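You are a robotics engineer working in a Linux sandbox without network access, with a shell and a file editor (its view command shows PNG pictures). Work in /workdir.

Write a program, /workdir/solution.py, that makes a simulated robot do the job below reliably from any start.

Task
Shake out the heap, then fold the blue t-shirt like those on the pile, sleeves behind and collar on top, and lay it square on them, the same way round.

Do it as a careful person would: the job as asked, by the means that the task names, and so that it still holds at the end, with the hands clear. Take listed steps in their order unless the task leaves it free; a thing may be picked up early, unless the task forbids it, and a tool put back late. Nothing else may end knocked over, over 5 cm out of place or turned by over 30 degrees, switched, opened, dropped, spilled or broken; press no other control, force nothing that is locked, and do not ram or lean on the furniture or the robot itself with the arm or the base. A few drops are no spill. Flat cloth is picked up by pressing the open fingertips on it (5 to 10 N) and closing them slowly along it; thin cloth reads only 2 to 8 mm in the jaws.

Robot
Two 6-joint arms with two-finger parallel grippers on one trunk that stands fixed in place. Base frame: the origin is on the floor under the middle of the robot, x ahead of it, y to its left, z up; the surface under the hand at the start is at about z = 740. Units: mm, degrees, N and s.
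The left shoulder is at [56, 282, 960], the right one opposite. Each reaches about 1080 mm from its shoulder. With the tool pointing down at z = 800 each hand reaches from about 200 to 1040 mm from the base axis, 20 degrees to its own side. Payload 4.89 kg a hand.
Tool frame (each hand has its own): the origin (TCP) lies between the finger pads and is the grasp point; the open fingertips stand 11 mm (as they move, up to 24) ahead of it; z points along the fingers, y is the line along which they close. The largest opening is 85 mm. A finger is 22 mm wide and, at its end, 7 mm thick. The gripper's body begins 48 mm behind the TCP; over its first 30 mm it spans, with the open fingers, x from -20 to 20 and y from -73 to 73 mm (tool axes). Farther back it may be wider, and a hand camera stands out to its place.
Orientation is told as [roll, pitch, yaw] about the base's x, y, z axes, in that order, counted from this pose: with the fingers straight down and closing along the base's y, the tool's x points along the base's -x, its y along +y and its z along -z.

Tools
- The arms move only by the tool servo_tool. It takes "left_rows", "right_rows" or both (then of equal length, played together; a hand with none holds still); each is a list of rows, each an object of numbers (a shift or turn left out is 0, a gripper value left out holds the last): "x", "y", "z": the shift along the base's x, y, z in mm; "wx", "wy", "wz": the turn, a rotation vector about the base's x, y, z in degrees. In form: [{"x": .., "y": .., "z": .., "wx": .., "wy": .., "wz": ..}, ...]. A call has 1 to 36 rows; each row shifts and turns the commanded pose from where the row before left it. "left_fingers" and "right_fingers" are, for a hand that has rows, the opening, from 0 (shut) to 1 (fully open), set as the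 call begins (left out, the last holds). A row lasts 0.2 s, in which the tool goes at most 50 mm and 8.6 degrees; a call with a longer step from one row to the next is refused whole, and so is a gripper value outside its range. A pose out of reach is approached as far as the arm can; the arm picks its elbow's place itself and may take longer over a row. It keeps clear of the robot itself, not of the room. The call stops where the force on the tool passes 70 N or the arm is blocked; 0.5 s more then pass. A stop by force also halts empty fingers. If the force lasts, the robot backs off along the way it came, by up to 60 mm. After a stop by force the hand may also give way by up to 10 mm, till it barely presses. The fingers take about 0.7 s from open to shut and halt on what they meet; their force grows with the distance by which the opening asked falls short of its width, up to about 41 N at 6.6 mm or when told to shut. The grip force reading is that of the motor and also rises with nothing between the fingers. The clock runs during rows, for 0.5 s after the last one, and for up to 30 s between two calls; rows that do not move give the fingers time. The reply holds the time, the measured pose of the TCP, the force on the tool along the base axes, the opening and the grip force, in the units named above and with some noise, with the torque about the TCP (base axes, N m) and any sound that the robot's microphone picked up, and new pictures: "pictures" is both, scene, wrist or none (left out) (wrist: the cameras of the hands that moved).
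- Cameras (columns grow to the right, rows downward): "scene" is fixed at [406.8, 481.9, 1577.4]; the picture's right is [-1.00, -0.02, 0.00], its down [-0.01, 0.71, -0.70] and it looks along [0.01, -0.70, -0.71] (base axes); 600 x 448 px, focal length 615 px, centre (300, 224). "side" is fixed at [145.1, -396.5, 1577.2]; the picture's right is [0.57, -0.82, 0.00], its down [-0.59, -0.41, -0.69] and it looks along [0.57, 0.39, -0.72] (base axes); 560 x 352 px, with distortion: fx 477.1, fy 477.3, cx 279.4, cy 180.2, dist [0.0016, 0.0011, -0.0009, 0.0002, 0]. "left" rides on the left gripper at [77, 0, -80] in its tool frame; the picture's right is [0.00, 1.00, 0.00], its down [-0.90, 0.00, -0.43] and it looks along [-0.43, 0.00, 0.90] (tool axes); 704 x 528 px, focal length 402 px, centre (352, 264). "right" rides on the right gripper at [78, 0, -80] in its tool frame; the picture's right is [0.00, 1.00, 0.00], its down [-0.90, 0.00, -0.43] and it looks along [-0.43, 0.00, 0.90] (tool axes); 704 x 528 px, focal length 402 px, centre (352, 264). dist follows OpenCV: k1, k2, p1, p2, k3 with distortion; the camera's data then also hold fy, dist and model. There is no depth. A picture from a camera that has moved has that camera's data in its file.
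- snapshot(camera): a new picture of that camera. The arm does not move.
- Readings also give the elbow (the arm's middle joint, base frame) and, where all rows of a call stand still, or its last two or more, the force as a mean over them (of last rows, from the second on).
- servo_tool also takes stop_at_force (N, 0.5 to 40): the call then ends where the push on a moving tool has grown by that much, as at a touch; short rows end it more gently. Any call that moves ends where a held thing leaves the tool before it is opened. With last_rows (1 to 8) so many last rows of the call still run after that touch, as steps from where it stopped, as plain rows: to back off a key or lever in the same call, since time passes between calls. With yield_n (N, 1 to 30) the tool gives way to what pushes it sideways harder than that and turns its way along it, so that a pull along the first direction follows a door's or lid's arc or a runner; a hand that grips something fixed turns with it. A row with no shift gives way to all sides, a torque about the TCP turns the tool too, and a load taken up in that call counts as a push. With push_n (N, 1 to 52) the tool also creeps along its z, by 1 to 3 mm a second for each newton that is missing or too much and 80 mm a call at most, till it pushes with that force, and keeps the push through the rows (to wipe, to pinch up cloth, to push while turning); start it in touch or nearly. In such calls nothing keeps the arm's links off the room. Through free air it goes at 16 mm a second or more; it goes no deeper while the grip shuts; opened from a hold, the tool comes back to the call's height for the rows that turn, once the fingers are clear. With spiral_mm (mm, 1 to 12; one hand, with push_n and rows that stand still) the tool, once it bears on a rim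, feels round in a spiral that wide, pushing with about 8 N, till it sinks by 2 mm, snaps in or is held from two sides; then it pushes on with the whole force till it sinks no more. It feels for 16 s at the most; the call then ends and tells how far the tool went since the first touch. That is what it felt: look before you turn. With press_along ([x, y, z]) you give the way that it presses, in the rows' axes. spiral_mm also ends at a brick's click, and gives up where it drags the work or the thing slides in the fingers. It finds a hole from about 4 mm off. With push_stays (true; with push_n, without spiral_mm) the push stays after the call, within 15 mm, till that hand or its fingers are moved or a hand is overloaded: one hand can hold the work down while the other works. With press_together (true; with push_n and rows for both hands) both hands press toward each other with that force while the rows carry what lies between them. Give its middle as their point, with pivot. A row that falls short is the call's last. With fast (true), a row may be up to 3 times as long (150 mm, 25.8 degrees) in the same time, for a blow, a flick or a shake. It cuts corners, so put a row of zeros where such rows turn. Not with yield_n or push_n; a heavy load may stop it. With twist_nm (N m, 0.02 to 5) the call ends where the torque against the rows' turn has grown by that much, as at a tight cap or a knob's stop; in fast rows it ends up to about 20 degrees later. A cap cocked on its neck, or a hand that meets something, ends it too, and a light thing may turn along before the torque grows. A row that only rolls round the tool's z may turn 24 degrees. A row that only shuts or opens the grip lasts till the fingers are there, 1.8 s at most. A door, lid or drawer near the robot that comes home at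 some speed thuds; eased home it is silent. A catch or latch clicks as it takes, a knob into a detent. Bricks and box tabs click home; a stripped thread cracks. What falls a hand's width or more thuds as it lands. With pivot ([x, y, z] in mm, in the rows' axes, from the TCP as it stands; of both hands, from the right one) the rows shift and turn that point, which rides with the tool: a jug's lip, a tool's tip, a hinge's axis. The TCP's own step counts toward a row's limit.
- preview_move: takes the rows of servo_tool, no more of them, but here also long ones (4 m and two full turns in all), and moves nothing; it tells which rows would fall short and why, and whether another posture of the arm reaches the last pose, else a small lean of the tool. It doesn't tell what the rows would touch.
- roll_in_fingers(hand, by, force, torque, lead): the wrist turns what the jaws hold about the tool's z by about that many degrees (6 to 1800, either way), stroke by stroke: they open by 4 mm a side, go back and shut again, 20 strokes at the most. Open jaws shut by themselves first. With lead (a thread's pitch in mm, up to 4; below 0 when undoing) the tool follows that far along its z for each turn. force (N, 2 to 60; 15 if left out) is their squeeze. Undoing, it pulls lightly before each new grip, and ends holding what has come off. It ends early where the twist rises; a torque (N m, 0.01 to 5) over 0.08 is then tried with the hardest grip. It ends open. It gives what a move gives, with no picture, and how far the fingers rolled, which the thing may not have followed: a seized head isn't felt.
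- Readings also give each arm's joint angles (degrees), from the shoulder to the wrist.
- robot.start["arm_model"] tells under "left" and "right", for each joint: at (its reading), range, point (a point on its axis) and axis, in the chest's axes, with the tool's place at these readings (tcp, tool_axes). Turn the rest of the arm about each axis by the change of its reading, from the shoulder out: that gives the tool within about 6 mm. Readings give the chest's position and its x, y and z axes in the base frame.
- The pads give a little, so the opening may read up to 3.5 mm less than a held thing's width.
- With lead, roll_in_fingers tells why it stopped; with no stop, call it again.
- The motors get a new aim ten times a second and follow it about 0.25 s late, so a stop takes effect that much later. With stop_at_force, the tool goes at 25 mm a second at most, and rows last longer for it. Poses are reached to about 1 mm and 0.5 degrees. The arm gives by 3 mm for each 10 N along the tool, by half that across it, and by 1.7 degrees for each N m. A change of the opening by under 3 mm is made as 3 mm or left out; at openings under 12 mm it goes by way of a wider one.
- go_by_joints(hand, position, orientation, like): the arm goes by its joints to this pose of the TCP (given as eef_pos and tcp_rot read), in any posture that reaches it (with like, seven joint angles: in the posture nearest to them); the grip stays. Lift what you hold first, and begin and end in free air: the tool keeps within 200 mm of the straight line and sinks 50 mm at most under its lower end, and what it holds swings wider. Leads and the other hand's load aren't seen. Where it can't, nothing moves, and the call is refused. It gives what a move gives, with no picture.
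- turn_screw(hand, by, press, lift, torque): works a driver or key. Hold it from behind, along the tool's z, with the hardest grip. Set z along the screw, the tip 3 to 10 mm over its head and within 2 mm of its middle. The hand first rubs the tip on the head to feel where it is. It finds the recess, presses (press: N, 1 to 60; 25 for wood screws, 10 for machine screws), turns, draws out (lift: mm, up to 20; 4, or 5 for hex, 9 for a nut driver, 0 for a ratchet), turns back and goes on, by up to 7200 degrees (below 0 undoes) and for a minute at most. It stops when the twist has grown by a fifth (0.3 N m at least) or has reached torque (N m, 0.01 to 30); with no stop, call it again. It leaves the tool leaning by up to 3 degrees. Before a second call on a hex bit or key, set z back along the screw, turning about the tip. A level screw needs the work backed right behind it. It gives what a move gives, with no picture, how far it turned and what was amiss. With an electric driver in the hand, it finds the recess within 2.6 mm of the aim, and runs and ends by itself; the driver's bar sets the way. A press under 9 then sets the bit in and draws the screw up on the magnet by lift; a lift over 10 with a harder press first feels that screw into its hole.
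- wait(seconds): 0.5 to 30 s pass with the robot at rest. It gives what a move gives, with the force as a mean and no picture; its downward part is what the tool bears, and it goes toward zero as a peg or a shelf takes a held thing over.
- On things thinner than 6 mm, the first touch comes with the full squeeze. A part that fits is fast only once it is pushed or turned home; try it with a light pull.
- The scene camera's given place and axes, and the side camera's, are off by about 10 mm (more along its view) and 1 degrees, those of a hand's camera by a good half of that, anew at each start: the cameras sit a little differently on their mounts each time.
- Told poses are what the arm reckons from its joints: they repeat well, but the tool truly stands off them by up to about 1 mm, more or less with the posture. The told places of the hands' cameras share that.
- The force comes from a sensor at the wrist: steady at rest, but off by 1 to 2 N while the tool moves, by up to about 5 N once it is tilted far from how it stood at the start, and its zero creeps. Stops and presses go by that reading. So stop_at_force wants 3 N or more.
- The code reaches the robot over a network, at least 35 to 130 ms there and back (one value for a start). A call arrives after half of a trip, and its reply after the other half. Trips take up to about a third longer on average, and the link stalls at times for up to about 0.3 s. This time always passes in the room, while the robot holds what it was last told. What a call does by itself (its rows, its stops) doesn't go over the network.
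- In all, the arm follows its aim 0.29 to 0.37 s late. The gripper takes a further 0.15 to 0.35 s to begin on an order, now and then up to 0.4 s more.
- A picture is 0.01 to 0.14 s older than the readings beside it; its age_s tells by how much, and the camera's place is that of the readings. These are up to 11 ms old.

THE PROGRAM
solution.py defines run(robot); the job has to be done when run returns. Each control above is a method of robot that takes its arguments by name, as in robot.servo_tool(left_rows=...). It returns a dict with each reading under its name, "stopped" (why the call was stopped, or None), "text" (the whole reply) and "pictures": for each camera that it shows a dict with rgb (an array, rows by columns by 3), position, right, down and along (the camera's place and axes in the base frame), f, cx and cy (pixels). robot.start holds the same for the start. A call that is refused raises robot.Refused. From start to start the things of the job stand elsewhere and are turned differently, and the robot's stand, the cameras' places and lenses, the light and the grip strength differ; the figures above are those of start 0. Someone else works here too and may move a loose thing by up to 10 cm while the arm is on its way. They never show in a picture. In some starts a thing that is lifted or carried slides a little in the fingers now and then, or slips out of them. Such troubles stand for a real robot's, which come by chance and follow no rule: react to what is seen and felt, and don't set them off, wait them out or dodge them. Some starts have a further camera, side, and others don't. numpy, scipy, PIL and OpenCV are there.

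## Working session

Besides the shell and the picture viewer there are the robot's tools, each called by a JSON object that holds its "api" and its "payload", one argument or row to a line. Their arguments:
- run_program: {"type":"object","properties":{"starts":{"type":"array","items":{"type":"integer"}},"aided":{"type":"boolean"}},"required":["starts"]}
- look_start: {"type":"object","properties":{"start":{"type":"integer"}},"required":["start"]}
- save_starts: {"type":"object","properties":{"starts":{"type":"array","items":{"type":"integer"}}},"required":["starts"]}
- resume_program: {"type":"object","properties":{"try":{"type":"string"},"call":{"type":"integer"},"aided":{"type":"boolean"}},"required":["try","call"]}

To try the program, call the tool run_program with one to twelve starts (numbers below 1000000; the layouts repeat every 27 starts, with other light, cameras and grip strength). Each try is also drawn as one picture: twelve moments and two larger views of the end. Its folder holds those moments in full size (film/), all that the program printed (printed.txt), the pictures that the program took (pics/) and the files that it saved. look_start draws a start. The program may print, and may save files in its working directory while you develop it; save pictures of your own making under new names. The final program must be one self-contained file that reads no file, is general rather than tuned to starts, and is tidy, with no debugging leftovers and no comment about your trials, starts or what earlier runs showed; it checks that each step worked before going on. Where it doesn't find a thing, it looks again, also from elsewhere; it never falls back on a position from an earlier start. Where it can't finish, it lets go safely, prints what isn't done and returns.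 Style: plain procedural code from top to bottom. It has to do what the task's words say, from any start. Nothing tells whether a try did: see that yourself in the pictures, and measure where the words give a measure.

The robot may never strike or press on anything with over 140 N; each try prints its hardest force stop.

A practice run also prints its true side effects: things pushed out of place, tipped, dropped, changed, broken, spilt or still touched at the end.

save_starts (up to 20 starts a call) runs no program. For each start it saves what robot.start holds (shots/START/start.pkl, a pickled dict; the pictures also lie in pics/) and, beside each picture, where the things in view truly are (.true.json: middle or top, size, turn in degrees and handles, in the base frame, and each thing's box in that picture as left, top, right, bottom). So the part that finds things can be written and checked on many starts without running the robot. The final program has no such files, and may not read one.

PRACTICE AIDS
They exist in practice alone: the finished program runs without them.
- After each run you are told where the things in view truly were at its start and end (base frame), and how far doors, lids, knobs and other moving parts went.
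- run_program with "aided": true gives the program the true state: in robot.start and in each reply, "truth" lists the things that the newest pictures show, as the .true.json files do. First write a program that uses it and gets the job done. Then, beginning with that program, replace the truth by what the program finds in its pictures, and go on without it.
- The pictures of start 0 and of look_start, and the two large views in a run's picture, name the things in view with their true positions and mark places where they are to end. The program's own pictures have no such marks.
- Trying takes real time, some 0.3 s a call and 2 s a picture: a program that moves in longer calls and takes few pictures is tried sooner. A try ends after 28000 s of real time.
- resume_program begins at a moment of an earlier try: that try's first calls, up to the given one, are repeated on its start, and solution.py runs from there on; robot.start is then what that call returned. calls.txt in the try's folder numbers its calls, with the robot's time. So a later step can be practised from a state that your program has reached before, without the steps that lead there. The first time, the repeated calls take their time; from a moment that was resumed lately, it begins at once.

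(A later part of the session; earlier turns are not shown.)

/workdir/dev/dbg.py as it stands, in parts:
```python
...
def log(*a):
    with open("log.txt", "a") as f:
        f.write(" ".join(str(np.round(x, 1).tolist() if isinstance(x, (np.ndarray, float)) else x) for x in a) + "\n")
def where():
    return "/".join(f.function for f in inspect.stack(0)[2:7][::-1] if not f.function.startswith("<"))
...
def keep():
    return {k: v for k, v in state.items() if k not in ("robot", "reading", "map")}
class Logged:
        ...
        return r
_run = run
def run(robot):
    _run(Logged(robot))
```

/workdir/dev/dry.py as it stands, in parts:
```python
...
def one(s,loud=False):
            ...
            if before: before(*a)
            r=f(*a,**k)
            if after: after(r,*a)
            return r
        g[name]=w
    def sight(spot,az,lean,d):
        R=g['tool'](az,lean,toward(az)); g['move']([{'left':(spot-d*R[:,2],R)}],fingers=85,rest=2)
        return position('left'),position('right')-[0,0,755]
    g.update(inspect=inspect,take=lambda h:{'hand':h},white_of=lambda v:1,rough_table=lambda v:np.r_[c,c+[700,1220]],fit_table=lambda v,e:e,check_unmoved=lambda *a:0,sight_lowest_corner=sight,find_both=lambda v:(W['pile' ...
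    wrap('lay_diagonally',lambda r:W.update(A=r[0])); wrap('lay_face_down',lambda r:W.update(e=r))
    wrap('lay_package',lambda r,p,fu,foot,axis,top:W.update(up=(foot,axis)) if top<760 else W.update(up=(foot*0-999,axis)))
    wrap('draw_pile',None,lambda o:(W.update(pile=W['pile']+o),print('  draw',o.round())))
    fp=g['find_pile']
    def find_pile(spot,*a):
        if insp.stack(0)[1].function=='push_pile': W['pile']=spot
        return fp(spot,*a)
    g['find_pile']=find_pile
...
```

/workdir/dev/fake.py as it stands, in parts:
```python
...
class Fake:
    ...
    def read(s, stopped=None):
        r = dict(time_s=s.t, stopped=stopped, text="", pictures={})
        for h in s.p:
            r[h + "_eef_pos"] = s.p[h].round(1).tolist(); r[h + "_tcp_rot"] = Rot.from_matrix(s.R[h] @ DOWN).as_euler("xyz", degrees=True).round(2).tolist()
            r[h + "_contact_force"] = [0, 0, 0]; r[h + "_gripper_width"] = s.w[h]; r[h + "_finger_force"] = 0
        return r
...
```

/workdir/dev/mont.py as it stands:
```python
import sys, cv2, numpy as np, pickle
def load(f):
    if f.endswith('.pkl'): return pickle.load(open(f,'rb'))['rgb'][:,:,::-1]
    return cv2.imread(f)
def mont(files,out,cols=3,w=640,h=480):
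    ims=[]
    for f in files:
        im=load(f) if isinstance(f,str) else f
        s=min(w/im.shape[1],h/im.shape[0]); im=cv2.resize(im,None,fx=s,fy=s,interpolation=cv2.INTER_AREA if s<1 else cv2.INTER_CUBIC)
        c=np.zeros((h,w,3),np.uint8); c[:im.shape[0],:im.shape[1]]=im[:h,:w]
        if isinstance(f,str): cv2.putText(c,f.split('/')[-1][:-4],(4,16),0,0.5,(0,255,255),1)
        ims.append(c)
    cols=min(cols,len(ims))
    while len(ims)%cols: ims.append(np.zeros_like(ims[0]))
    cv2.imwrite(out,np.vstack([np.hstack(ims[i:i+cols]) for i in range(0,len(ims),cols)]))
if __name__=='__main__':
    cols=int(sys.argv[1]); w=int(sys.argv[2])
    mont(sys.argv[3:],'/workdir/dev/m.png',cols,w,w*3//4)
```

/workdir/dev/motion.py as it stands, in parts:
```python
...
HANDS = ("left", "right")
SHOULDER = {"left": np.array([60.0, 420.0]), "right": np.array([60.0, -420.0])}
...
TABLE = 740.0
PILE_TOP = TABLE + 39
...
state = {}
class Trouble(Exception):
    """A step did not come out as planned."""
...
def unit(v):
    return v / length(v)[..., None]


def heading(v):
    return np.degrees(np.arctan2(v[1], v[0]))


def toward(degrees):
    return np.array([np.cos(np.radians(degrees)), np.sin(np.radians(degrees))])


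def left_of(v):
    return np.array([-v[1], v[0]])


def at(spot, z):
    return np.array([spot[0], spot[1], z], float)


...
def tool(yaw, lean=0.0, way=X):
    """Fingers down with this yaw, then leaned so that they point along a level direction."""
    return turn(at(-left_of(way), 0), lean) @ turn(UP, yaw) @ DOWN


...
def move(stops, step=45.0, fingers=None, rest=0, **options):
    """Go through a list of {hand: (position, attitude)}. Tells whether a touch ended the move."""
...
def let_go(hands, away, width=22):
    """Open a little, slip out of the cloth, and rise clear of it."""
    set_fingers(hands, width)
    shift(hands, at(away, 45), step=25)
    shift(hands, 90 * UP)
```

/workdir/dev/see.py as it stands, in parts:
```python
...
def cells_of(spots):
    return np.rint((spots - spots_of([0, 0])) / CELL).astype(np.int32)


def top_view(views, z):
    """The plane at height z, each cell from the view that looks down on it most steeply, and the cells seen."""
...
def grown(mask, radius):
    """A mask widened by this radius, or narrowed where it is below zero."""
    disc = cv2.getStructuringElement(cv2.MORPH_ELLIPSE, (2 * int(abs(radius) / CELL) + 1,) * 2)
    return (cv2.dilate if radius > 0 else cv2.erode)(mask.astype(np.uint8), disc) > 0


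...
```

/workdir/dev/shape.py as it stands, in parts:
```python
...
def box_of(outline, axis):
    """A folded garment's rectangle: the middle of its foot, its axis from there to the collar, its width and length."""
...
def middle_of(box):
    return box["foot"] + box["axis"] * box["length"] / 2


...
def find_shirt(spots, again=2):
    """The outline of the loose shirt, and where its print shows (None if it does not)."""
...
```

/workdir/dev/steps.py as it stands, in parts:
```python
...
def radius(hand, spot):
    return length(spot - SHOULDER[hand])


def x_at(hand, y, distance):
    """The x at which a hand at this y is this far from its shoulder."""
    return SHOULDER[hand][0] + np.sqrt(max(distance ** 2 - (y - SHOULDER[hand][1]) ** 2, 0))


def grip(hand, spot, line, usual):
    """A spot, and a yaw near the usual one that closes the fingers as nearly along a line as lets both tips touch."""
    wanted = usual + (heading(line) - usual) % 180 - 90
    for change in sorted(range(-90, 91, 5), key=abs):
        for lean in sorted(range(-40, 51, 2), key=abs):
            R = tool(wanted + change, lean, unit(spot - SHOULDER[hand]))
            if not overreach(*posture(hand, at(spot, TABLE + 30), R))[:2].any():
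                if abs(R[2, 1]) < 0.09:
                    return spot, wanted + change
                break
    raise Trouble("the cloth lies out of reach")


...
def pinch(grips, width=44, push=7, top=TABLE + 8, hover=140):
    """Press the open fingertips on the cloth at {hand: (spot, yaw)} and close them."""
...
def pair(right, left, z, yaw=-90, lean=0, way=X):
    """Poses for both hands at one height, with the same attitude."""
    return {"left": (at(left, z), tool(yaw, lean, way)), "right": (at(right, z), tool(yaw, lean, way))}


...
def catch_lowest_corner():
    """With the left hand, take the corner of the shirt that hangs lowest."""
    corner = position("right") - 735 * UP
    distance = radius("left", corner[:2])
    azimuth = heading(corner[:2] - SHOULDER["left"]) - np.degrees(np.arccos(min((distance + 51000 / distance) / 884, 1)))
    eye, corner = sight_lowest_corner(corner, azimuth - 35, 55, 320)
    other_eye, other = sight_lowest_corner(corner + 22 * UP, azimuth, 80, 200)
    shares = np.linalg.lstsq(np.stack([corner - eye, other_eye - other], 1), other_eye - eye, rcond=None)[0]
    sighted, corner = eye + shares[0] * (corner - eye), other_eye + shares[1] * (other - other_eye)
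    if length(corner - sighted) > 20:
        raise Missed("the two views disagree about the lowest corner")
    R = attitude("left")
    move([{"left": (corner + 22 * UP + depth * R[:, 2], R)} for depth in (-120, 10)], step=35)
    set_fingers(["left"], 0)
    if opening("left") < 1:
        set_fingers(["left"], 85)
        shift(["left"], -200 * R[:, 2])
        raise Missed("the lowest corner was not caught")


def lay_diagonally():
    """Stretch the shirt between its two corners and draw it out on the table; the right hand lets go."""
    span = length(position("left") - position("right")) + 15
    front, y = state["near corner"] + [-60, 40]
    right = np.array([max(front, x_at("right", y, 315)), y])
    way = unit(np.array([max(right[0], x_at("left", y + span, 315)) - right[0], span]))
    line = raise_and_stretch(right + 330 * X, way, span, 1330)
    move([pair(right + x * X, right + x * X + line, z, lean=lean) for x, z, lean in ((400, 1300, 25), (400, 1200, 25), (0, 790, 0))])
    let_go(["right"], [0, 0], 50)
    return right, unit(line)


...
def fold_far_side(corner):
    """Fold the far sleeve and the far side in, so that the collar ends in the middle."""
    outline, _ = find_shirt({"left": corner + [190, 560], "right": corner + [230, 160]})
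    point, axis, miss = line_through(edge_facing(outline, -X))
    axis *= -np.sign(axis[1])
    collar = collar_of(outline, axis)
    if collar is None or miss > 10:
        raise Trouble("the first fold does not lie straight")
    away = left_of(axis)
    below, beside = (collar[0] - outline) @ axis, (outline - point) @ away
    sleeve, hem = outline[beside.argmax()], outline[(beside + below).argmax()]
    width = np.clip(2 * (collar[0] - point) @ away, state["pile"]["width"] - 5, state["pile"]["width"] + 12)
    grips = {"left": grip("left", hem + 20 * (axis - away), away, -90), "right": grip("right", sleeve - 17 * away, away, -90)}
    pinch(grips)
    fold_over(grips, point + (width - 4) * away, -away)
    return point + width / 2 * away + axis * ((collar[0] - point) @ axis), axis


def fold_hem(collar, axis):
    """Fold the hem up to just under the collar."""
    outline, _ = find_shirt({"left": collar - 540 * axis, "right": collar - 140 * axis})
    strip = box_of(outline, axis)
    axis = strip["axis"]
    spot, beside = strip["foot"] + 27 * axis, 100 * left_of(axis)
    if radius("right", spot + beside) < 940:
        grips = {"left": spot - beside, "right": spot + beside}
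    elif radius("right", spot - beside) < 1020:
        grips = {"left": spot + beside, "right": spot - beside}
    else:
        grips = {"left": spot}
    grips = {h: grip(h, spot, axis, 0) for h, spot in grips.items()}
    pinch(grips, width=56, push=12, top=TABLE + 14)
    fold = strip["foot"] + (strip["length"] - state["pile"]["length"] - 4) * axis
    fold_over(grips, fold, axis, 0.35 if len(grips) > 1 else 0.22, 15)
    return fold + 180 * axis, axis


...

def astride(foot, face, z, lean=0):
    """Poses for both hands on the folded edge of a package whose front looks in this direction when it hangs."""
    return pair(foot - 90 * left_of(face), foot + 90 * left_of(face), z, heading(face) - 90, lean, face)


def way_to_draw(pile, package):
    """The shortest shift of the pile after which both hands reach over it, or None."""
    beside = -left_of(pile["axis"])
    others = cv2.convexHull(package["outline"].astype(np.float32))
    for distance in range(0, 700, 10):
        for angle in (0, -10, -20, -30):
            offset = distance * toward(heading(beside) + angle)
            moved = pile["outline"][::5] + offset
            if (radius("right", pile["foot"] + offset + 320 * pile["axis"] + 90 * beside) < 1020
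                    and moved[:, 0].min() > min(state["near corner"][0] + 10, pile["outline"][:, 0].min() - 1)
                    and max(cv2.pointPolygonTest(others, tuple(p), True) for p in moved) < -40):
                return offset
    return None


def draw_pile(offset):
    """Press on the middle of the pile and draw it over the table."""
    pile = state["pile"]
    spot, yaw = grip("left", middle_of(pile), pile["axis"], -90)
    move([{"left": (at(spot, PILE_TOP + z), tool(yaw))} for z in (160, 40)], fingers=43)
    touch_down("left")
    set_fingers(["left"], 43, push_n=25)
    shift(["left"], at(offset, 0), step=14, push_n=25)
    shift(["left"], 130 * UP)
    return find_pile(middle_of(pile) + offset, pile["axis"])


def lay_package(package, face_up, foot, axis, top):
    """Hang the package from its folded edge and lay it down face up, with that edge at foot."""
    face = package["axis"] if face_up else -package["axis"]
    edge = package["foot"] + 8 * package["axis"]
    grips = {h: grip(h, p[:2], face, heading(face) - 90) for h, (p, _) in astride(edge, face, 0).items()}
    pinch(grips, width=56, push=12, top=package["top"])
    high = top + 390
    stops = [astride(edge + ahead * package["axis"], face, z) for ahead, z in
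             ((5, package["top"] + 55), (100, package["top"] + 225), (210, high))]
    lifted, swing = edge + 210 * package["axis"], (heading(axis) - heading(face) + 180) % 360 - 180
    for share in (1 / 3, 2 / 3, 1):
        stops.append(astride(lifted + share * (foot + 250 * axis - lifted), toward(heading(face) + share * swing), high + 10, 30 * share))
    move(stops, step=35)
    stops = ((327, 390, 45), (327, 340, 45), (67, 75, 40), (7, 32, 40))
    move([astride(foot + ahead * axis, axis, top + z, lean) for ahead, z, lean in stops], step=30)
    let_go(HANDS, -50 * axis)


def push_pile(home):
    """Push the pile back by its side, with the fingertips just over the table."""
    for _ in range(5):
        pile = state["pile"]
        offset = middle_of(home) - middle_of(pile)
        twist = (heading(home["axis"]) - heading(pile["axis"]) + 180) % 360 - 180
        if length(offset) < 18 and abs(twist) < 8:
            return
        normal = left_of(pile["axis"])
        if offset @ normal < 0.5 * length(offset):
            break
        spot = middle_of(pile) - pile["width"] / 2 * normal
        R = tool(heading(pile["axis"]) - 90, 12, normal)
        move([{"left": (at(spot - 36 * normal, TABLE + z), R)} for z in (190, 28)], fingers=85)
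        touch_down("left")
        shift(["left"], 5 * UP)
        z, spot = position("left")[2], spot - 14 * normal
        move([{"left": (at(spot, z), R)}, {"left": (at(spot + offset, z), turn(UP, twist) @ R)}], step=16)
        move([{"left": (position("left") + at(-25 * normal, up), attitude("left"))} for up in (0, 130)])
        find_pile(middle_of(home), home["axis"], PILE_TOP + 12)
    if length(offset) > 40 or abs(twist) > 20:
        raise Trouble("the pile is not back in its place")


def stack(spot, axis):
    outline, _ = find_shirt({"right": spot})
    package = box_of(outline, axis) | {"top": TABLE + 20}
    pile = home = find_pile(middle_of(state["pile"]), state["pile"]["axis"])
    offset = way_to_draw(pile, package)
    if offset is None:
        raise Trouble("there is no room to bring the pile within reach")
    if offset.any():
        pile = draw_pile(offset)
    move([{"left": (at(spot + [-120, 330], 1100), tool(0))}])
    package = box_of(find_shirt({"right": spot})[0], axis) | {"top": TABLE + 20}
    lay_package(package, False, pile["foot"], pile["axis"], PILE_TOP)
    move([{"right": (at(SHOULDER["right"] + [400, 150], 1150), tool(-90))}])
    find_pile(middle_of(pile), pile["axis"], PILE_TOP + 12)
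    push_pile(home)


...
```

```bash
cd /workdir/dev; python3 - <<'E'
s=open('steps.py').read()
def rep(a,b):
    global s
    assert s.count(a)==1,a
    s=s.replace(a,b)
rep("azimuth - 35, 55, 320)","azimuth - 35, 50, 320)")
rep("azimuth, 80, 200)","azimuth, 68, 180)")
rep("np.arccos(min((distance + 51000 / distance) / 884, 1))","np.arccos(min((distance + 25000 / distance) / 780, 1))")
rep("""    wanted = usual + (heading(line) - usual) % 180 - 90
    for change in sorted(range(-90, 91, 5), key=abs):
""","""    for change in sorted(range(-90, 91, 5), key=abs):
        yaw = usual + (heading(line) + change - usual) % 180 - 90
""")
rep("R = tool(wanted + change, lean,","R = tool(yaw, lean,")
rep("return spot, wanted + change","return spot, yaw")
rep("""    way = unit(np.array([max(right[0], x_at("left", y + span, 315)) - right[0], span]))
""","""    way = unit(np.array([max(0.8 * (y + 230), 0, x_at("left", y + span, 315) - right[0]), span]))
""")
rep("""grip("right", sleeve - 17 * away, away, -90)""","""grip("right", sleeve - 17 * away, away, -30)""")
rep("""    if radius("right", spot + beside) < 940:
        grips = {"left": spot - beside, "right": spot + beside}
    elif radius("right", spot - beside) < 1020:
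        grips = {"left": spot + beside, "right": spot - beside}
    else:
        grips = {"left": spot}
""","""    if radius("right", spot + beside) < max(radius("left", spot + beside + 580 * axis) - 30, 900):
        beside = -beside
    grips = {"left": spot + beside, "right": spot - beside} if radius("right", spot - beside) < 1000 else {"left": spot}
""")
rep("""def astride(foot, face, z, lean=0):
    \"\"\"Poses for both hands on the folded edge of a package whose front looks in this direction when it hangs.\"\"\"
    return pair(foot - 90 * left_of(face), foot + 90 * left_of(face), z, heading(face) - 90, lean, face)


""","")
a=s.index("def way_to_draw"); b=s.index("def draw_pile")
s=s[:a]+'''def way_to_draw(pile, package):
    """The shortest shift of the pile after which both hands can work over it, or None."""
    beside = -left_of(pile["axis"])
    others = cv2.convexHull(package["outline"].astype(np.float32))
    for cramped, stretched in ((410, 1000), (370, 1015), (310, 1035)):
        for distance in range(0, 700, 10):
            for angle in sorted(range(-30, 31, 3), key=abs):
                offset = distance * toward(heading(beside) + angle)
                foot, moved = pile["foot"] + offset, pile["outline"][::5] + offset
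                if (radius("right", foot + 327 * pile["axis"] + 90 * beside) < stretched
                        and radius("left", foot - 90 * beside) > cramped
                        and moved[:, 0].min() > min(state["near corner"][0] + 10, pile["outline"][:, 0].min() - 1)
                        and moved[:, 0].max() < state["far corner"][0] - 50
                        and max(cv2.pointPolygonTest(others, tuple(p), True) for p in moved) < -40):
                    return offset
    return None


'''+s[b:]
a=s.index("def lay_package"); b=s.index("def push_pile")
s=s[:a]+'''def lay_package(package, face_up, foot, axis, top):
    """Hang the package from its folded edge and lay it down face up, with that edge at foot."""
    def astride(spot, face, z, lean=0):
        return {h: (at(spot + side * left_of(face), z), tool(heading(face) + twist[h], lean, face)) for h, side in sides.items()}

    front, edge = package["axis"] if face_up else -package["axis"], package["foot"] + 8 * package["axis"]
    sides = {"left": 90, "right": -90}
    twist = {"left": -90, "right": 90 if heading(edge - SHOULDER["right"]) > 42 else -90}
    pinch({h: grip(h, edge + side * left_of(front), front, heading(front) + twist[h]) for h, side in sides.items()},
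          width=56, push=12, top=package["top"])
    stops = [astride(edge + ahead * package["axis"], front, z) for ahead, z in
             ((5, package["top"] + 55), (100, package["top"] + 225), (210, top + 390))]
    lifted, swing = edge + 210 * package["axis"], (heading(axis) - heading(front) + 180) % 360 - 180
    for share in (1 / 3, 2 / 3, 1):
        spot = lifted + share * (foot + 250 * axis - lifted)
        stops.append(astride(spot, toward(heading(front) + share * swing), top + 400, 30 * share))
    move(stops, step=35)
    stops = ((327, 390, 45), (327, 340, 45), (67, 75, 40), (7, 32, 40))
    move([astride(foot + ahead * axis, axis, top + z, lean) for ahead, z, lean in stops], step=30)
    let_go(HANDS, -50 * axis)


'''+s[b:]
a=s.index("def stack"); b=s.index("def run")
s=s[:a]+'''def find_package(spot, axis):
    outline, _ = find_shirt({"left": spot + [-60, 330], "right": spot})
    return box_of(outline, axis) | {"top": TABLE + 20}


def stack(spot, axis):
    package = find_package(spot, axis)
    pile = home = find_pile(middle_of(state["pile"]), state["pile"]["axis"])
    offset = way_to_draw(pile, package)
    if offset is None:
        foot = state["near corner"] + [15, 150]
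        lay_package(find_package(spot, axis), False, foot, X, TABLE)
        spot, axis = foot + 180 * X, X
        offset = way_to_draw(pile, find_package(spot, axis))
    if offset is None:
        raise Trouble("there is no room to bring the pile within reach")
    if offset.any():
        pile = draw_pile(offset)
    lay_package(find_package(spot, axis), axis is X, pile["foot"], pile["axis"], PILE_TOP)
    move([{"left": (at(middle_of(pile) + [0, 60], 1150), tool(-90)), "right": (at(SHOULDER["right"] + [400, 150], 1150), tool(0))}])
    find_pile(middle_of(pile), pile["axis"], PILE_TOP + 12)
    push_pile(home)


'''+s[b:]
open('steps.py','w').write(s)
E
python3 dry.py 2>&1 | cut -c1-190 | grep -v "sim "
```

```text
layout 0 [ 250. -472.] (530, 508, -105)
  draw [  80. -299.]
layout 1 [ 250. -572.] (477, 382, -91)
  draw [ 131. -236.]
layout 2 [ 400. -622.] (709, 338, -100)
  draw [ -4. -20.]
layout 3 [ 400. -422.] (621, 598, -91)
  draw [  24. -269.]
layout 4 [ 500. -322.] (791, 655, -92)
  grip turned -65 right [1019. -141.] fold_far_side
  draw [ -91. -369.]
layout 5 [ 450. -572.] (736, 370, -83)
  draw [ -46. -111.]
layout 6 [ 350. -272.] (630, 691, -93)
  grip turned -50 right [961. -91.] fold_far_side
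  draw [  16. -340.]
layout 7 [350.  28.] (584, 997, -94)
  grip turned -55 right [749. 233.] lay_face_up
  111.3 n= 3 lay_face_down/let_go/shift/move [418, 212, 277, 173, 34, 0, 0] [340, 662, 815] [30, -13, -89] [340, 83, 815] [40, 0, -90] roll
  112.2 n= 2 lay_face_down/let_go/shift/move [418, 235, 257, 173, 34, 0, 0] [340, 662, 905] [30, -13, -89] [340, 83, 905] [40, 0, -90] roll
  grip turned -45 right [879. 209.] fold_far_side
  grip turned 40 right [622. 376.] lay_package
  161.7 n=13 w/lay_package/pinch/move [798, 318, 143, 178, 11, 0, 0] [442, 376, 900] [0, 0, 0] [622, 376, 900] [-6, 19, -141] roll
  162.8 n= 3 w/lay_package/pinch/move [798, 273, 142, 173, 3, 0, 0] [442, 376, 800] [0, 0, 0] [622, 376, 800] [-5, 17, -141] roll
  163.7 n= 2 pinch/touch_down/shift/move [798, 265, 142, 173, 3, 0, 0] [442, 376, 767] [0, 0, 0] [622, 376, 800] [-5, 17, -141] roll
  164.6 n= 2 pinch/touch_down/shift/move [797, 265, 142, 173, 3, 0, 0] [442, 376, 767] [0, 0, 0] [622, 376, 767] [-5, 17, -141] roll
  165.5 n= 2 w/lay_package/pinch/set_fingers [797, 265, 142, 173, 3, 0, 0] [442, 376, 767] [0, 0, 0] [622, 376, 767] [-5, 17, -141] roll
  185.7 n=25 find_shirt/inspect/look/move [770, 273, 159, 178, 34, 0, 0] [485, 449, 1246] [0, 12, -90] [545, 119, 1246] [0, 12, -90] roll
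Not done: there is no room to bring the pile within reach
layout 8 [ 450. -172.] (727, 800, -97)
  grip turned 25 right [808. 122.] lay_face_up
  grip turned -55 right [969.   8.] fold_far_side
  draw [ -75. -413.]
  172.7 n=13 w/lay_package/pinch/move [790, 448, 114, 180, 11, 0, 0] [532, 176, 900] [-2, 0, 0] [712, 176, 900] [-1, 0, 180] roll
layout 9 [ 300. -522.] (607, 440, -85)
  draw [  48. -132.]
layout 10 [ 400. -422.] (724, 529, -94)
  draw [ -71. -176.]
layout 11 [ 450. -522.] (713, 455, -98)
  draw [ -43. -101.]
layout 12 [ 450. -372.] (759, 574, -81)
  grip turned -40 right [ 969. -192.] fold_far_side
  draw [ -96. -295.]
layout 13 [ 400. -322.] (639, 619, -85)
  grip turned -35 right [ 953. -141.] fold_far_side
  draw [  28. -319.]
layout 14 [ 250. -372.] (564, 581, -95)
  draw [  72. -208.]
layout 15 [ 500. -472.] (790, 500, -90)
  grip turned -65 right [1019. -291.] fold_far_side
  draw [ -86. -224.]
layout 16 [ 400. -322.] (690, 640, -90)
  grip turned -35 right [ 953. -141.] fold_far_side
  draw [ -32. -308.]
layout 17 [ 300. -122.] (590, 840, -90)
  grip turned -50 right [925.  59.] fold_far_side
  150.8 n=16 find_shirt/inspect/look/move [741, 551, 89, 114, 23, 0, 0] [518, 337, 1246] [0, 12, -90] [578, 7, 1246] [0, 12, -90] gap
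  draw [-102. -314.]
  172.1 n=13 w/lay_package/pinch/move [797, 396, 114, 176, 11, 0, 0] [488, 224, 900] [0, 0, 0] [668, 224, 900] [0, 0, 180] roll
  189.6 n=24 stack/w/lay_package/move [801, 211, 107, 179, 35, 0, 0] [319, 617, 811] [31, -28, -88] [319, 437, 811] [-2, -12, 86] roll
  190.5 n= 2 w/lay_package/let_go/set_fingers [740, 215, 113, 179, 32, 0, 0] [319, 617, 811] [31, -28, -88] [319, 437, 811] [-2, -12, 86] roll
  191.6 n= 3 lay_package/let_go/shift/move [730, 210, 113, 173, 33, 0, 0] [269, 617, 856] [46, -26, -94] [269, 437, 856] [14, -19, 82] roll
  196.6 n=18 one/run/stack/move [687, 280, 127, 177, 38, 0, 0] [487, 587, 1150] [0, 0, -90] [460, -270, 1150] [0, 0, 0] roll
layout 18 [ 550. -472.] (810, 510, -80)
  grip turned -75 right [1069. -292.] fold_far_side
  grip turned 25 right [822. 185.] fold_hem
  draw [ -50. -367.]
layout 19 [ 200. -522.] (543, 438, -99)
  draw [  83. -215.]
layout 20 [ 450. -522.] (738, 429, -88)
  draw [ -66. -123.]
layout 21 [ 300. -622.] (533, 332, -84)
  draw [  92. -143.]
layout 22 [ 200. -422.] (412, 550, -89)
  draw [ 216. -360.]
layout 23 [ 300. -122.] (590, 840, -90)
  grip turned -50 right [925.  59.] fold_far_side
  150.8 n=16 find_shirt/inspect/look/move [741, 551, 89, 114, 23, 0, 0] [518, 337, 1246] [0, 12, -90] [578, 7, 1246] [0, 12, -90] gap
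  draw [-102. -314.]
  172.1 n=13 w/lay_package/pinch/move [797, 396, 114, 176, 11, 0, 0] [488, 224, 900] [0, 0, 0] [668, 224, 900] [0, 0, 180] roll
  189.6 n=24 stack/w/lay_package/move [801, 211, 107, 179, 35, 0, 0] [319, 617, 811] [31, -28, -88] [319, 437, 811] [-2, -12, 86] roll
  190.5 n= 2 w/lay_package/let_go/set_fingers [740, 215, 113, 179, 32, 0, 0] [319, 617, 811] [31, -28, -88] [319, 437, 811] [-2, -12, 86] roll
  191.6 n= 3 lay_package/let_go/shift/move [730, 210, 113, 173, 33, 0, 0] [269, 617, 856] [46, -26, -94] [269, 437, 856] [14, -19, 82] roll
  196.6 n=18 one/run/stack/move [687, 280, 127, 177, 38, 0, 0] [487, 587, 1150] [0, 0, -90] [460, -270, 1150] [0, 0, 0] roll
layout 24 [ 300. -422.] (546, 522, -83)
  draw [ 107. -226.]
layout 25 [ 500. -522.] (785, 472, -86)
  grip turned -65 right [1019. -341.] fold_far_side
  draw [ -90. -212.]
layout 26 [350. -72.] (563, 943, -90)
  grip turned -50 right [935. 108.] fold_far_side
  draw [ -24. -459.]
  173.7 n=13 w/lay_package/pinch/move [798, 388, 121, 179, 11, 0, 0] [500, 276, 900] [0, 0, 0] [680, 276, 900] [-6, 8, -170] roll
```

```bash
cd /workdir/dev; sed -i 's/("robot", "reading", "map")/("robot", "reading", "views")/' dbg.py
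python3 - <<'E'
s=open('dbg.py').read()
s=s.replace("_run = run\n",'''PICS = []
def draw(marks=()):
    name, im, a = PICS[-1]
    for p, d in marks:
        q = [tuple(int(v) for v in (np.array(im.shape[1::-1]) - 1 - (cells_of(np.asarray(x)[:2]) - a)[::-1])) for x in (p - d, p + d)]
        cv2.line(im, *q, (0, 0, 255), 2)
    cv2.imwrite(name, im)
_inspect = globals()["_inspect_cloth"]
def inspect_logged(spots, heights, pick, again=2):
    patch, printed = _inspect(spots, heights, pick, again)
    col, seen = top_view(state["views"], heights[-1])
    im = np.clip(col[..., ::-1] * 190, 0, 255).astype(np.uint8); im[~seen] = 90
    im[patch & ~grown(patch, -2)] = (0, 255, 0)
    a = np.maximum(cells_of(state["near corner"] - [120, 60]), 0); b = cells_of(state["far corner"])
    im = np.ascontiguousarray(im[a[0]:b[0], a[1]:b[1]][::-1, ::-1])
    w = where()
    cv2.putText(im, "%d %s" % (len(PICS), w[-60:]), (3, 14), 0, 0.45, (0, 0, 255), 1)
    PICS.append(("top_%02d.png" % len(PICS), im, a)); draw()
    log("INSPECT", len(PICS) - 1, w, "area", int(patch.sum() * 4), "print", int(printed.sum() * 4), "views", len(state["views"]))
    return patch, printed
look_closely = inspect_logged
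_pinch = pinch
def pinch(grips, *a, **k):
    draw([(s, 20 * toward(y + 90)) for s, y in grips.values()])
    log("PINCH", {h: (np.round(s).tolist(), round(y)) for h, (s, y) in grips.items()})
    return _pinch(grips, *a, **k)
_box_of = box_of
def box_of(*a):
    b = _box_of(*a)
    log("BOX", where(), "foot", b["foot"], "mid", middle_of(b), "axis %.1f w %.0f l %.0f" % (heading(b["axis"]), b["width"], b["length"]))
    return b
_run = run
''').replace('_inspect = globals()["_inspect_cloth"]','_inspect = look_closely')
open('dbg.py','w').write(s)
E
sed -i 's/\binspect(/look_closely(/' shape.py; sed -i 's/g.update(inspect=inspect/g.update(look_closely=inspect/' dry.py
cat > mk.sh <<'E'
cd /workdir/dev; cat motion.py see.py shape.py steps.py "$@" > ../solution.py; python3 -m pyflakes ../solution.py 2>/dev/null; python3 -c "import ast;ast.parse(open('/workdir/solution.py').read())"
E
sh mk.sh dbg.py; python3 dry.py 1
```

```text
layout 1 [ 250. -572.] (477, 382, -91)
  draw [ 131. -236.]
  sim 207 s, cpu 1
```

{"api": "run_program", "payload": {
  "starts": [1,10,12,0,4,22],
  "aided": true
}}

```text
start 1: the program ran to its end; ended at 230 s after 113 calls; force stops 0; side effects: tee pile was pushed out of place; picture: runs/033_start1/film.png
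truly, at the start (base frame, mm): blue t-shirt middle [535.0, -175.0, 784.0], its own corners (two of the hem, then the upper outer ends) [[441.0, -185.0, 745.0], [546.0, -155.0, 742.0], [457.0, -304.0, 752.0], [466.0, -115.0, 741.0]], the middle of its top edge [647.0, -205.0, 744.0], 12% lying open; folded blue t-shirt middle [477.0, 382.0, 769.0], turned -91.0 degrees; folded blue t-shirt middle [493.0, 384.0, 749.0], turned -94.0 degrees
truly, at the end (base frame, mm): blue t-shirt middle [496.0, -393.0, 753.0], its own corners (two of the hem, then the upper outer ends) [[460.0, -610.0, 743.0], [511.0, -549.0, 743.0], [401.0, -434.0, 758.0], [553.0, -396.0, 757.0]], the middle of its top edge [495.0, -541.0, 742.0], 24% lying open; folded blue t-shirt middle [598.0, 154.0, 769.0], turned -91.0 degrees; folded blue t-shirt middle [615.0, 156.0, 749.0], turned -94.0 degrees
Not done: stopped in row 3 (left hand): the held thing left the tool; the commanded pose is now the measured one

start 10: the program ran to its end; ended at 120 s after 62 calls; force stops 0; side effects: work tee is still touched; picture: runs/033_start10/film.png
truly, at the start (base frame, mm): blue t-shirt middle [670.0, -36.0, 784.0], its own corners (two of the hem, then the upper outer ends) [[577.0, -50.0, 744.0], [680.0, -16.0, 742.0], [598.0, -169.0, 752.0], [598.0, 20.0, 741.0]], the middle of its top edge [783.0, -61.0, 744.0], 12% lying open
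truly, at the end (base frame, mm): blue t-shirt middle [680.0, -65.0, 744.0], its own corners (two of the hem, then the upper outer ends) [[929.0, 287.0, 744.0], [618.0, 256.0, 742.0], [377.0, -215.0, 689.0], [679.0, -191.0, 744.0]], the middle of its top edge [681.0, -369.0, 742.0], 74% lying open
Not done: the hem does not lie straight

start 12: the program ran to its end; ended at 235 s after 113 calls; force stops 0; side effects: tee pile was pushed out of place; picture: runs/033_start12/film.png
truly, at the start (base frame, mm): blue t-shirt middle [760.0, 19.0, 784.0], its own corners (two of the hem, then the upper outer ends) [[669.0, 44.0, 745.0], [777.0, 33.0, 742.0], [640.0, -73.0, 752.0], [717.0, 99.0, 741.0]], the middle of its top edge [853.0, -50.0, 744.0], 12% lying open; folded blue t-shirt middle [759.0, 574.0, 769.0], turned -81.0 degrees; folded blue t-shirt middle [773.0, 590.0, 749.0], turned -84.0 degrees
truly, at the end (base frame, mm): blue t-shirt middle [601.0, -195.0, 752.0], its own corners (two of the hem, then the upper outer ends) [[551.0, -391.0, 743.0], [657.0, -329.0, 750.0], [504.0, -233.0, 759.0], [666.0, -205.0, 754.0]], the middle of its top edge [596.0, -350.0, 742.0], 25% lying open; folded blue t-shirt middle [668.0, 297.0, 769.0], turned -81.0 degrees; folded blue t-shirt middle [682.0, 313.0, 749.0], turned -84.0 degrees
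Not done: stopped in row 2 (left hand): the held thing left the tool; the commanded pose is now the measured one

start 0: the program ran to its end; ended at 224 s after 113 calls; force stops 0; side effects: tee pile was pushed out of place; picture: runs/033_start0/film.png
truly, at the start (base frame, mm): blue t-shirt middle [502.0, -75.0, 784.0], its own corners (two of the hem, then the upper outer ends) [[410.0, -94.0, 744.0], [510.0, -54.0, 742.0], [437.0, -212.0, 752.0], [427.0, -23.0, 741.0]], the middle of its top edge [616.0, -94.0, 744.0], 12% lying open; folded blue t-shirt middle [530.0, 508.0, 769.0], turned -105.0 degrees; folded blue t-shirt middle [544.0, 514.0, 749.0], turned -107.0 degrees
truly, at the end (base frame, mm): blue t-shirt middle [489.0, -292.0, 752.0], its own corners (two of the hem, then the upper outer ends) [[429.0, -493.0, 742.0], [529.0, -453.0, 743.0], [405.0, -326.0, 758.0], [557.0, -305.0, 754.0]], the middle of its top edge [503.0, -443.0, 742.0], 24% lying open; folded blue t-shirt middle [607.0, 215.0, 769.0], turned -104.0 degrees; folded blue t-shirt middle [622.0, 221.0, 749.0], turned -107.0 degrees
Not done: stopped in row 3 (left hand): the held thing left the tool; the commanded pose is now the measured one

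start 4: the program ran to its end; ended at 88 s after 47 calls; force stops 0; side effects: work tee is still touched; picture: runs/033_start4/film.png
truly, at the start (base frame, mm): blue t-shirt middle [790.0, 67.0, 784.0], its own corners (two of the hem, then the upper outer ends) [[695.0, 62.0, 745.0], [801.0, 86.0, 742.0], [704.0, -58.0, 752.0], [724.0, 130.0, 741.0]], the middle of its top edge [899.0, 30.0, 744.0], 12% lying open
truly, at the end (base frame, mm): blue t-shirt middle [444.0, 443.0, 372.0], its own corners (two of the hem, then the upper outer ends) [[441.0, 495.0, 789.0], [474.0, 457.0, 384.0], [460.0, 384.0, 40.0], [456.0, 513.0, 262.0]], the middle of its top edge [483.0, 416.0, 125.0], 7% lying open; folded blue t-shirt middle [791.0, 655.0, 769.0], turned -92.0 degrees; folded blue t-shirt middle [807.0, 656.0, 749.0], turned -95.0 degrees
Not done: the shirt is not where it was expected

start 22: the program ran to its end; ended at 68 s after 44 calls; force stops 0; side effects: work tee is still touched; picture: runs/033_start22/film.png
truly, at the start (base frame, mm): blue t-shirt middle [511.0, -23.0, 784.0], its own corners (two of the hem, then the upper outer ends) [[418.0, -5.0, 744.0], [527.0, -8.0, 742.0], [399.0, -125.0, 752.0], [462.0, 54.0, 741.0]], the middle of its top edge [609.0, -84.0, 744.0], 12% lying open; folded blue t-shirt middle [412.0, 550.0, 769.0], turned -89.0 degrees; folded blue t-shirt middle [429.0, 554.0, 749.0], turned -92.0 degrees
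truly, at the end (base frame, mm): blue t-shirt middle [526.0, -14.0, 1314.0], its own corners (two of the hem, then the upper outer ends) [[497.0, -79.0, 955.0], [585.0, -1.0, 1173.0], [507.0, -35.0, 1676.0], [583.0, 22.0, 1053.0]], the middle of its top edge [526.0, -93.0, 1386.0], 7% lying open
Trying again: the two views disagree about the lowest corner
Trying again: the two views disagree about the lowest corner
Not done: the two views disagree about the lowest corner
```

```bash
cd /workdir/dev; cat > tops.py <<'E'
import sys,glob,cv2,numpy as np
from mont import mont
# tops.py RUN starts(comma) picks(comma substrings or indices) width
run=sys.argv[1]; starts=sys.argv[2].split(','); idx=[int(i) for i in sys.argv[3].split(',')]; w=int(sys.argv[4]) if len(sys.argv)>4 else 470
ims=[]
for s in starts:
    F=sorted(glob.glob('/workdir/runs/%s_start%s/top_*.png'%(run,s)))
    for i in idx:
        im=cv2.imread(F[i]) if -len(F)<=i<len(F) else np.zeros((410,640,3),np.uint8)
        cv2.putText(im,s,(3,40),0,0.8,(0,255,255),2); ims.append(im)
mont(ims,'/workdir/dev/m.png',int(sys.argv[5]) if len(sys.argv)>5 else len(idx),w,w*410//640)
E
python3 tops.py 033 1,12,0,10 2,3,4,5 470; grep -h "BOX\|INSPECT\|PINCH" ../runs/033_start1/log.txt | cut -c1-170
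```

```text
INSPECT 0 _run_code/run/run/find_pile area 91492 print 7340 views 1
BOX _run_code/run/run/find_pile foot [300.1, 388.7] mid [474.6, 383.7] axis -1.6 w 270 l 349
INSPECT 1 run/run/retried/lift_by_tip/find_shirt area 40056 print 0 views 1
PINCH {'right': ([472.0, -303.0], -30)}
INSPECT 2 run/run/retried/lay_face_up/find_shirt area 119420 print 7216 views 1
PINCH {'right': ([692.0, -264.0], -42)}
INSPECT 3 run/run/retried/lay_face_down/find_shirt area 227788 print 7312 views 1
PINCH {'left': ([835.0, 74.0], -93)}
INSPECT 4 run/run/retried/fold_far_side/find_shirt area 260624 print 0 views 2
PINCH {'left': ([730.0, 73.0], -91), 'right': ([843.0, -422.0], -91)}
INSPECT 5 run/run/retried/fold_hem/find_shirt area 162092 print 0 views 2
BOX run/run/retried/fold_hem foot [509.6, 107.7] mid [502.8, -232.8] axis -91.1 w 243 l 681
PINCH {'left': ([409.0, 83.0], -1), 'right': ([609.0, 79.0], -1)}
INSPECT 6 run/run/stack/find_package/find_shirt area 83484 print 0 views 2
BOX run/run/stack/find_package foot [492.1, -243.2] mid [495.6, -428.3] axis -88.9 w 250 l 370
INSPECT 7 run/run/stack/find_pile area 91532 print 7404 views 1
BOX run/run/stack/find_pile foot [300.4, 388.6] mid [475.1, 383.6] axis -1.6 w 270 l 349
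```

View /workdir/dev/m.png

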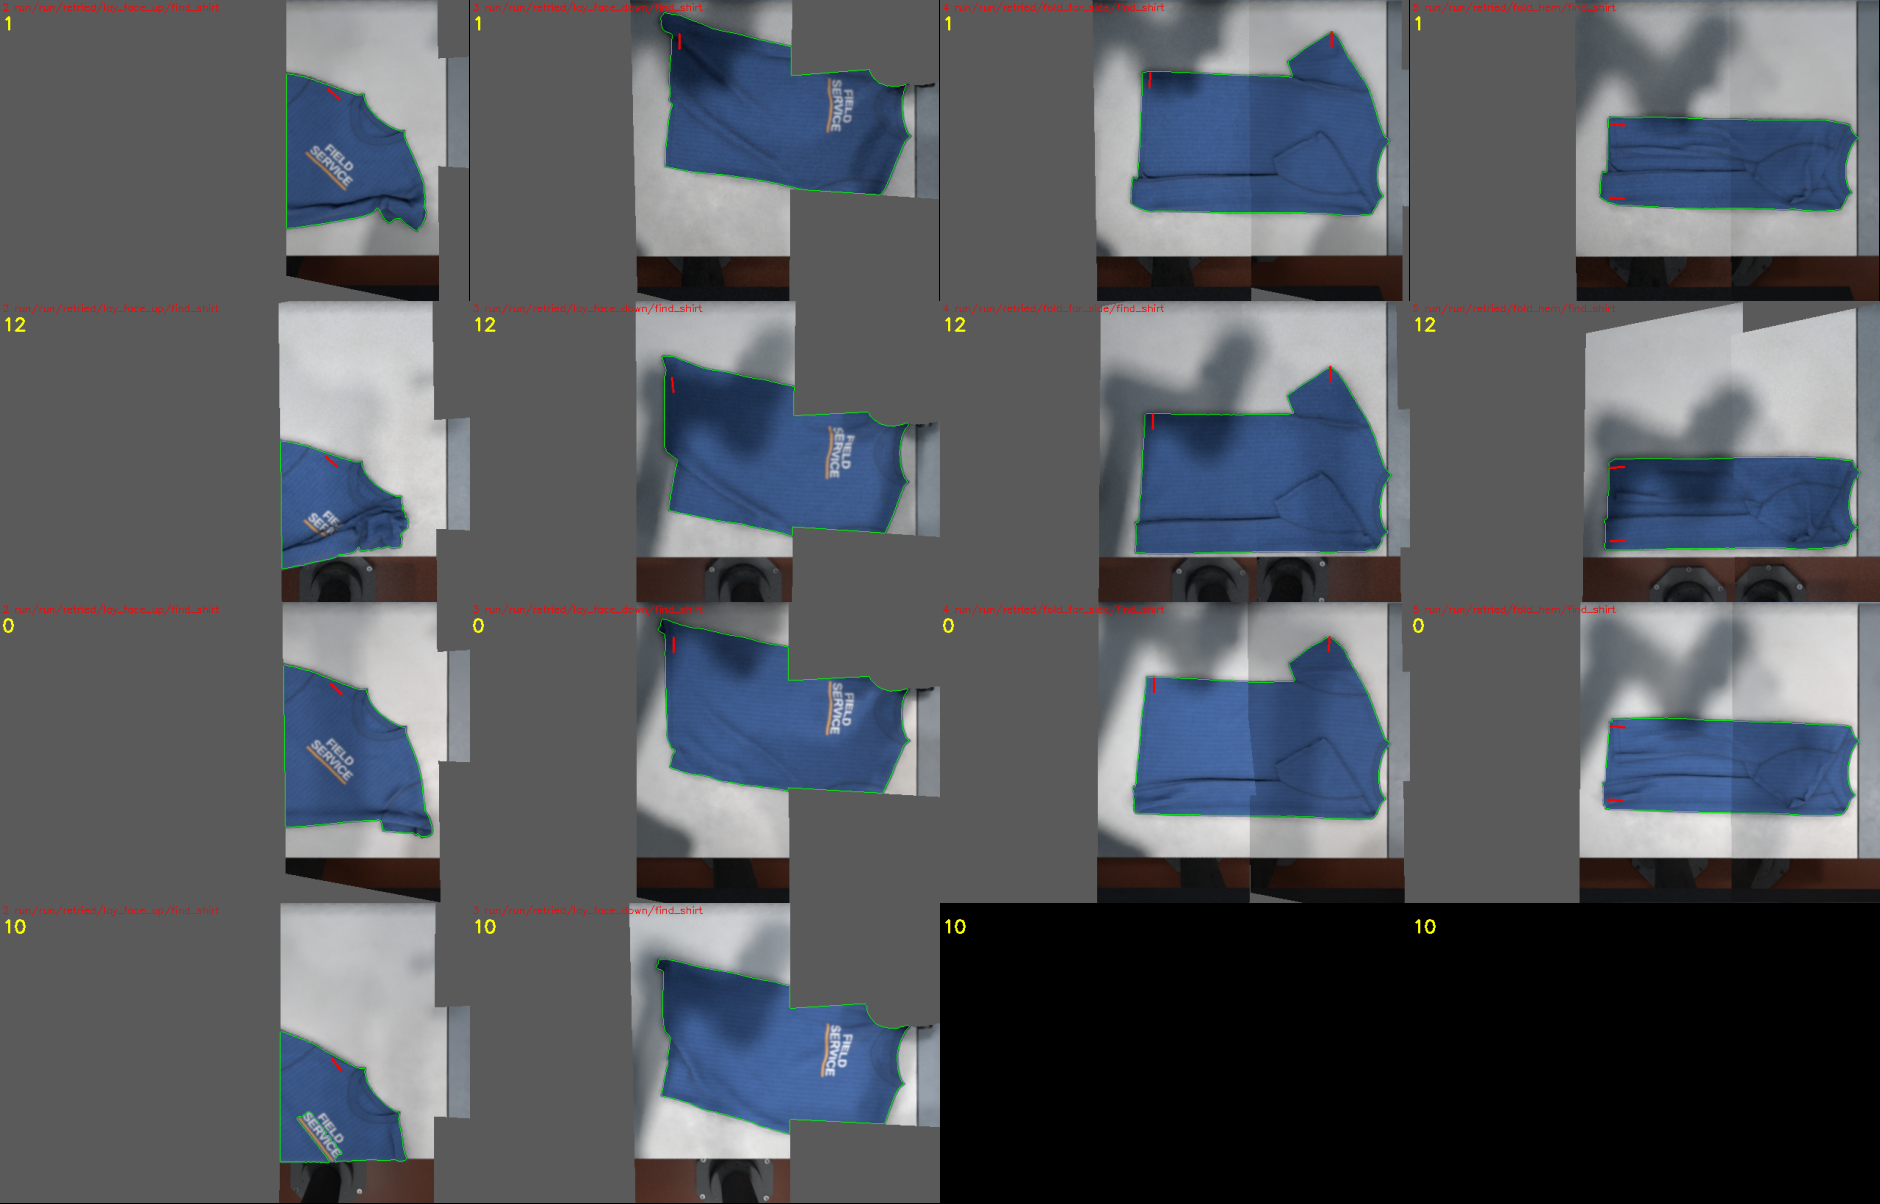

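```bash
cd /workdir/dev; R=../runs; grep -A200 "INSPECT 9" $R/033_start1/log.txt | cut -c1-210 | tail -42; ls $R/033_start22 $R/033_start4/film; python3 mont.py 4 470 $R/033_start22/v_018_left.pkl $R/033_start22/v_019_left.pkl $R/033_start10/v_018_left.pkl $R/033_start10/v_019_left.pkl $R/033_start1/top_09.png $R/033_start12/top_09.png $R/033_start0/top_09.png $R/033_start4/film.png
```

```text
../runs/033_start22:
calls.txt
film
film.png
log.txt
pics
printed.txt
solution.py
top_00.png
top_01.png
v_001_left.pkl
v_002_right.pkl
v_003_left.pkl
v_004_right.pkl
v_005_left.pkl
v_006_right.pkl
v_007_left.pkl
v_008_right.pkl
v_009_left.pkl
v_010_right.pkl
v_011_left.pkl
v_012_right.pkl
v_013_left.pkl
v_014_right.pkl
v_015_left.pkl
v_016_right.pkl
v_017_right.pkl
v_018_left.pkl
v_019_left.pkl
v_020_left.pkl
v_021_left.pkl
v_022_left.pkl
v_023_left.pkl

../runs/033_start4/film:
00_0s.png
01_5s.png
02_12s.png
03_30s.png
04_36s.png
05_42s.png
06_49s.png
07_56s.png
08_67s.png
09_80s.png
10_87s.png
11_88s.png[ WARN:0@0.034] global loadsave.cpp:275 findDecoder imread_('../runs/033_start1/top_09.png'): can't open/read file: check file path/integrity
Traceback (most recent call last):
  File "/workdir/dev/mont.py", line 18, in <module>
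    mont(sys.argv[3:],'/workdir/dev/m.png',cols,w,w*3//4)
    ~~~~^^^^^^^^^^^^^^^^^^^^^^^^^^^^^^^^^^^^^^^^^^^^^^^^^
  File "/workdir/dev/mont.py", line 9, in mont
    s=min(w/im.shape[1],h/im.shape[0]); im=cv2.resize(im,None,fx=s,fy=s,interpolation=cv2.INTER_AREA if s<1 else cv2.INTER_CUBIC)
            ^^^^^^^^
AttributeError: 'NoneType' object has no attribute 'shape'
```

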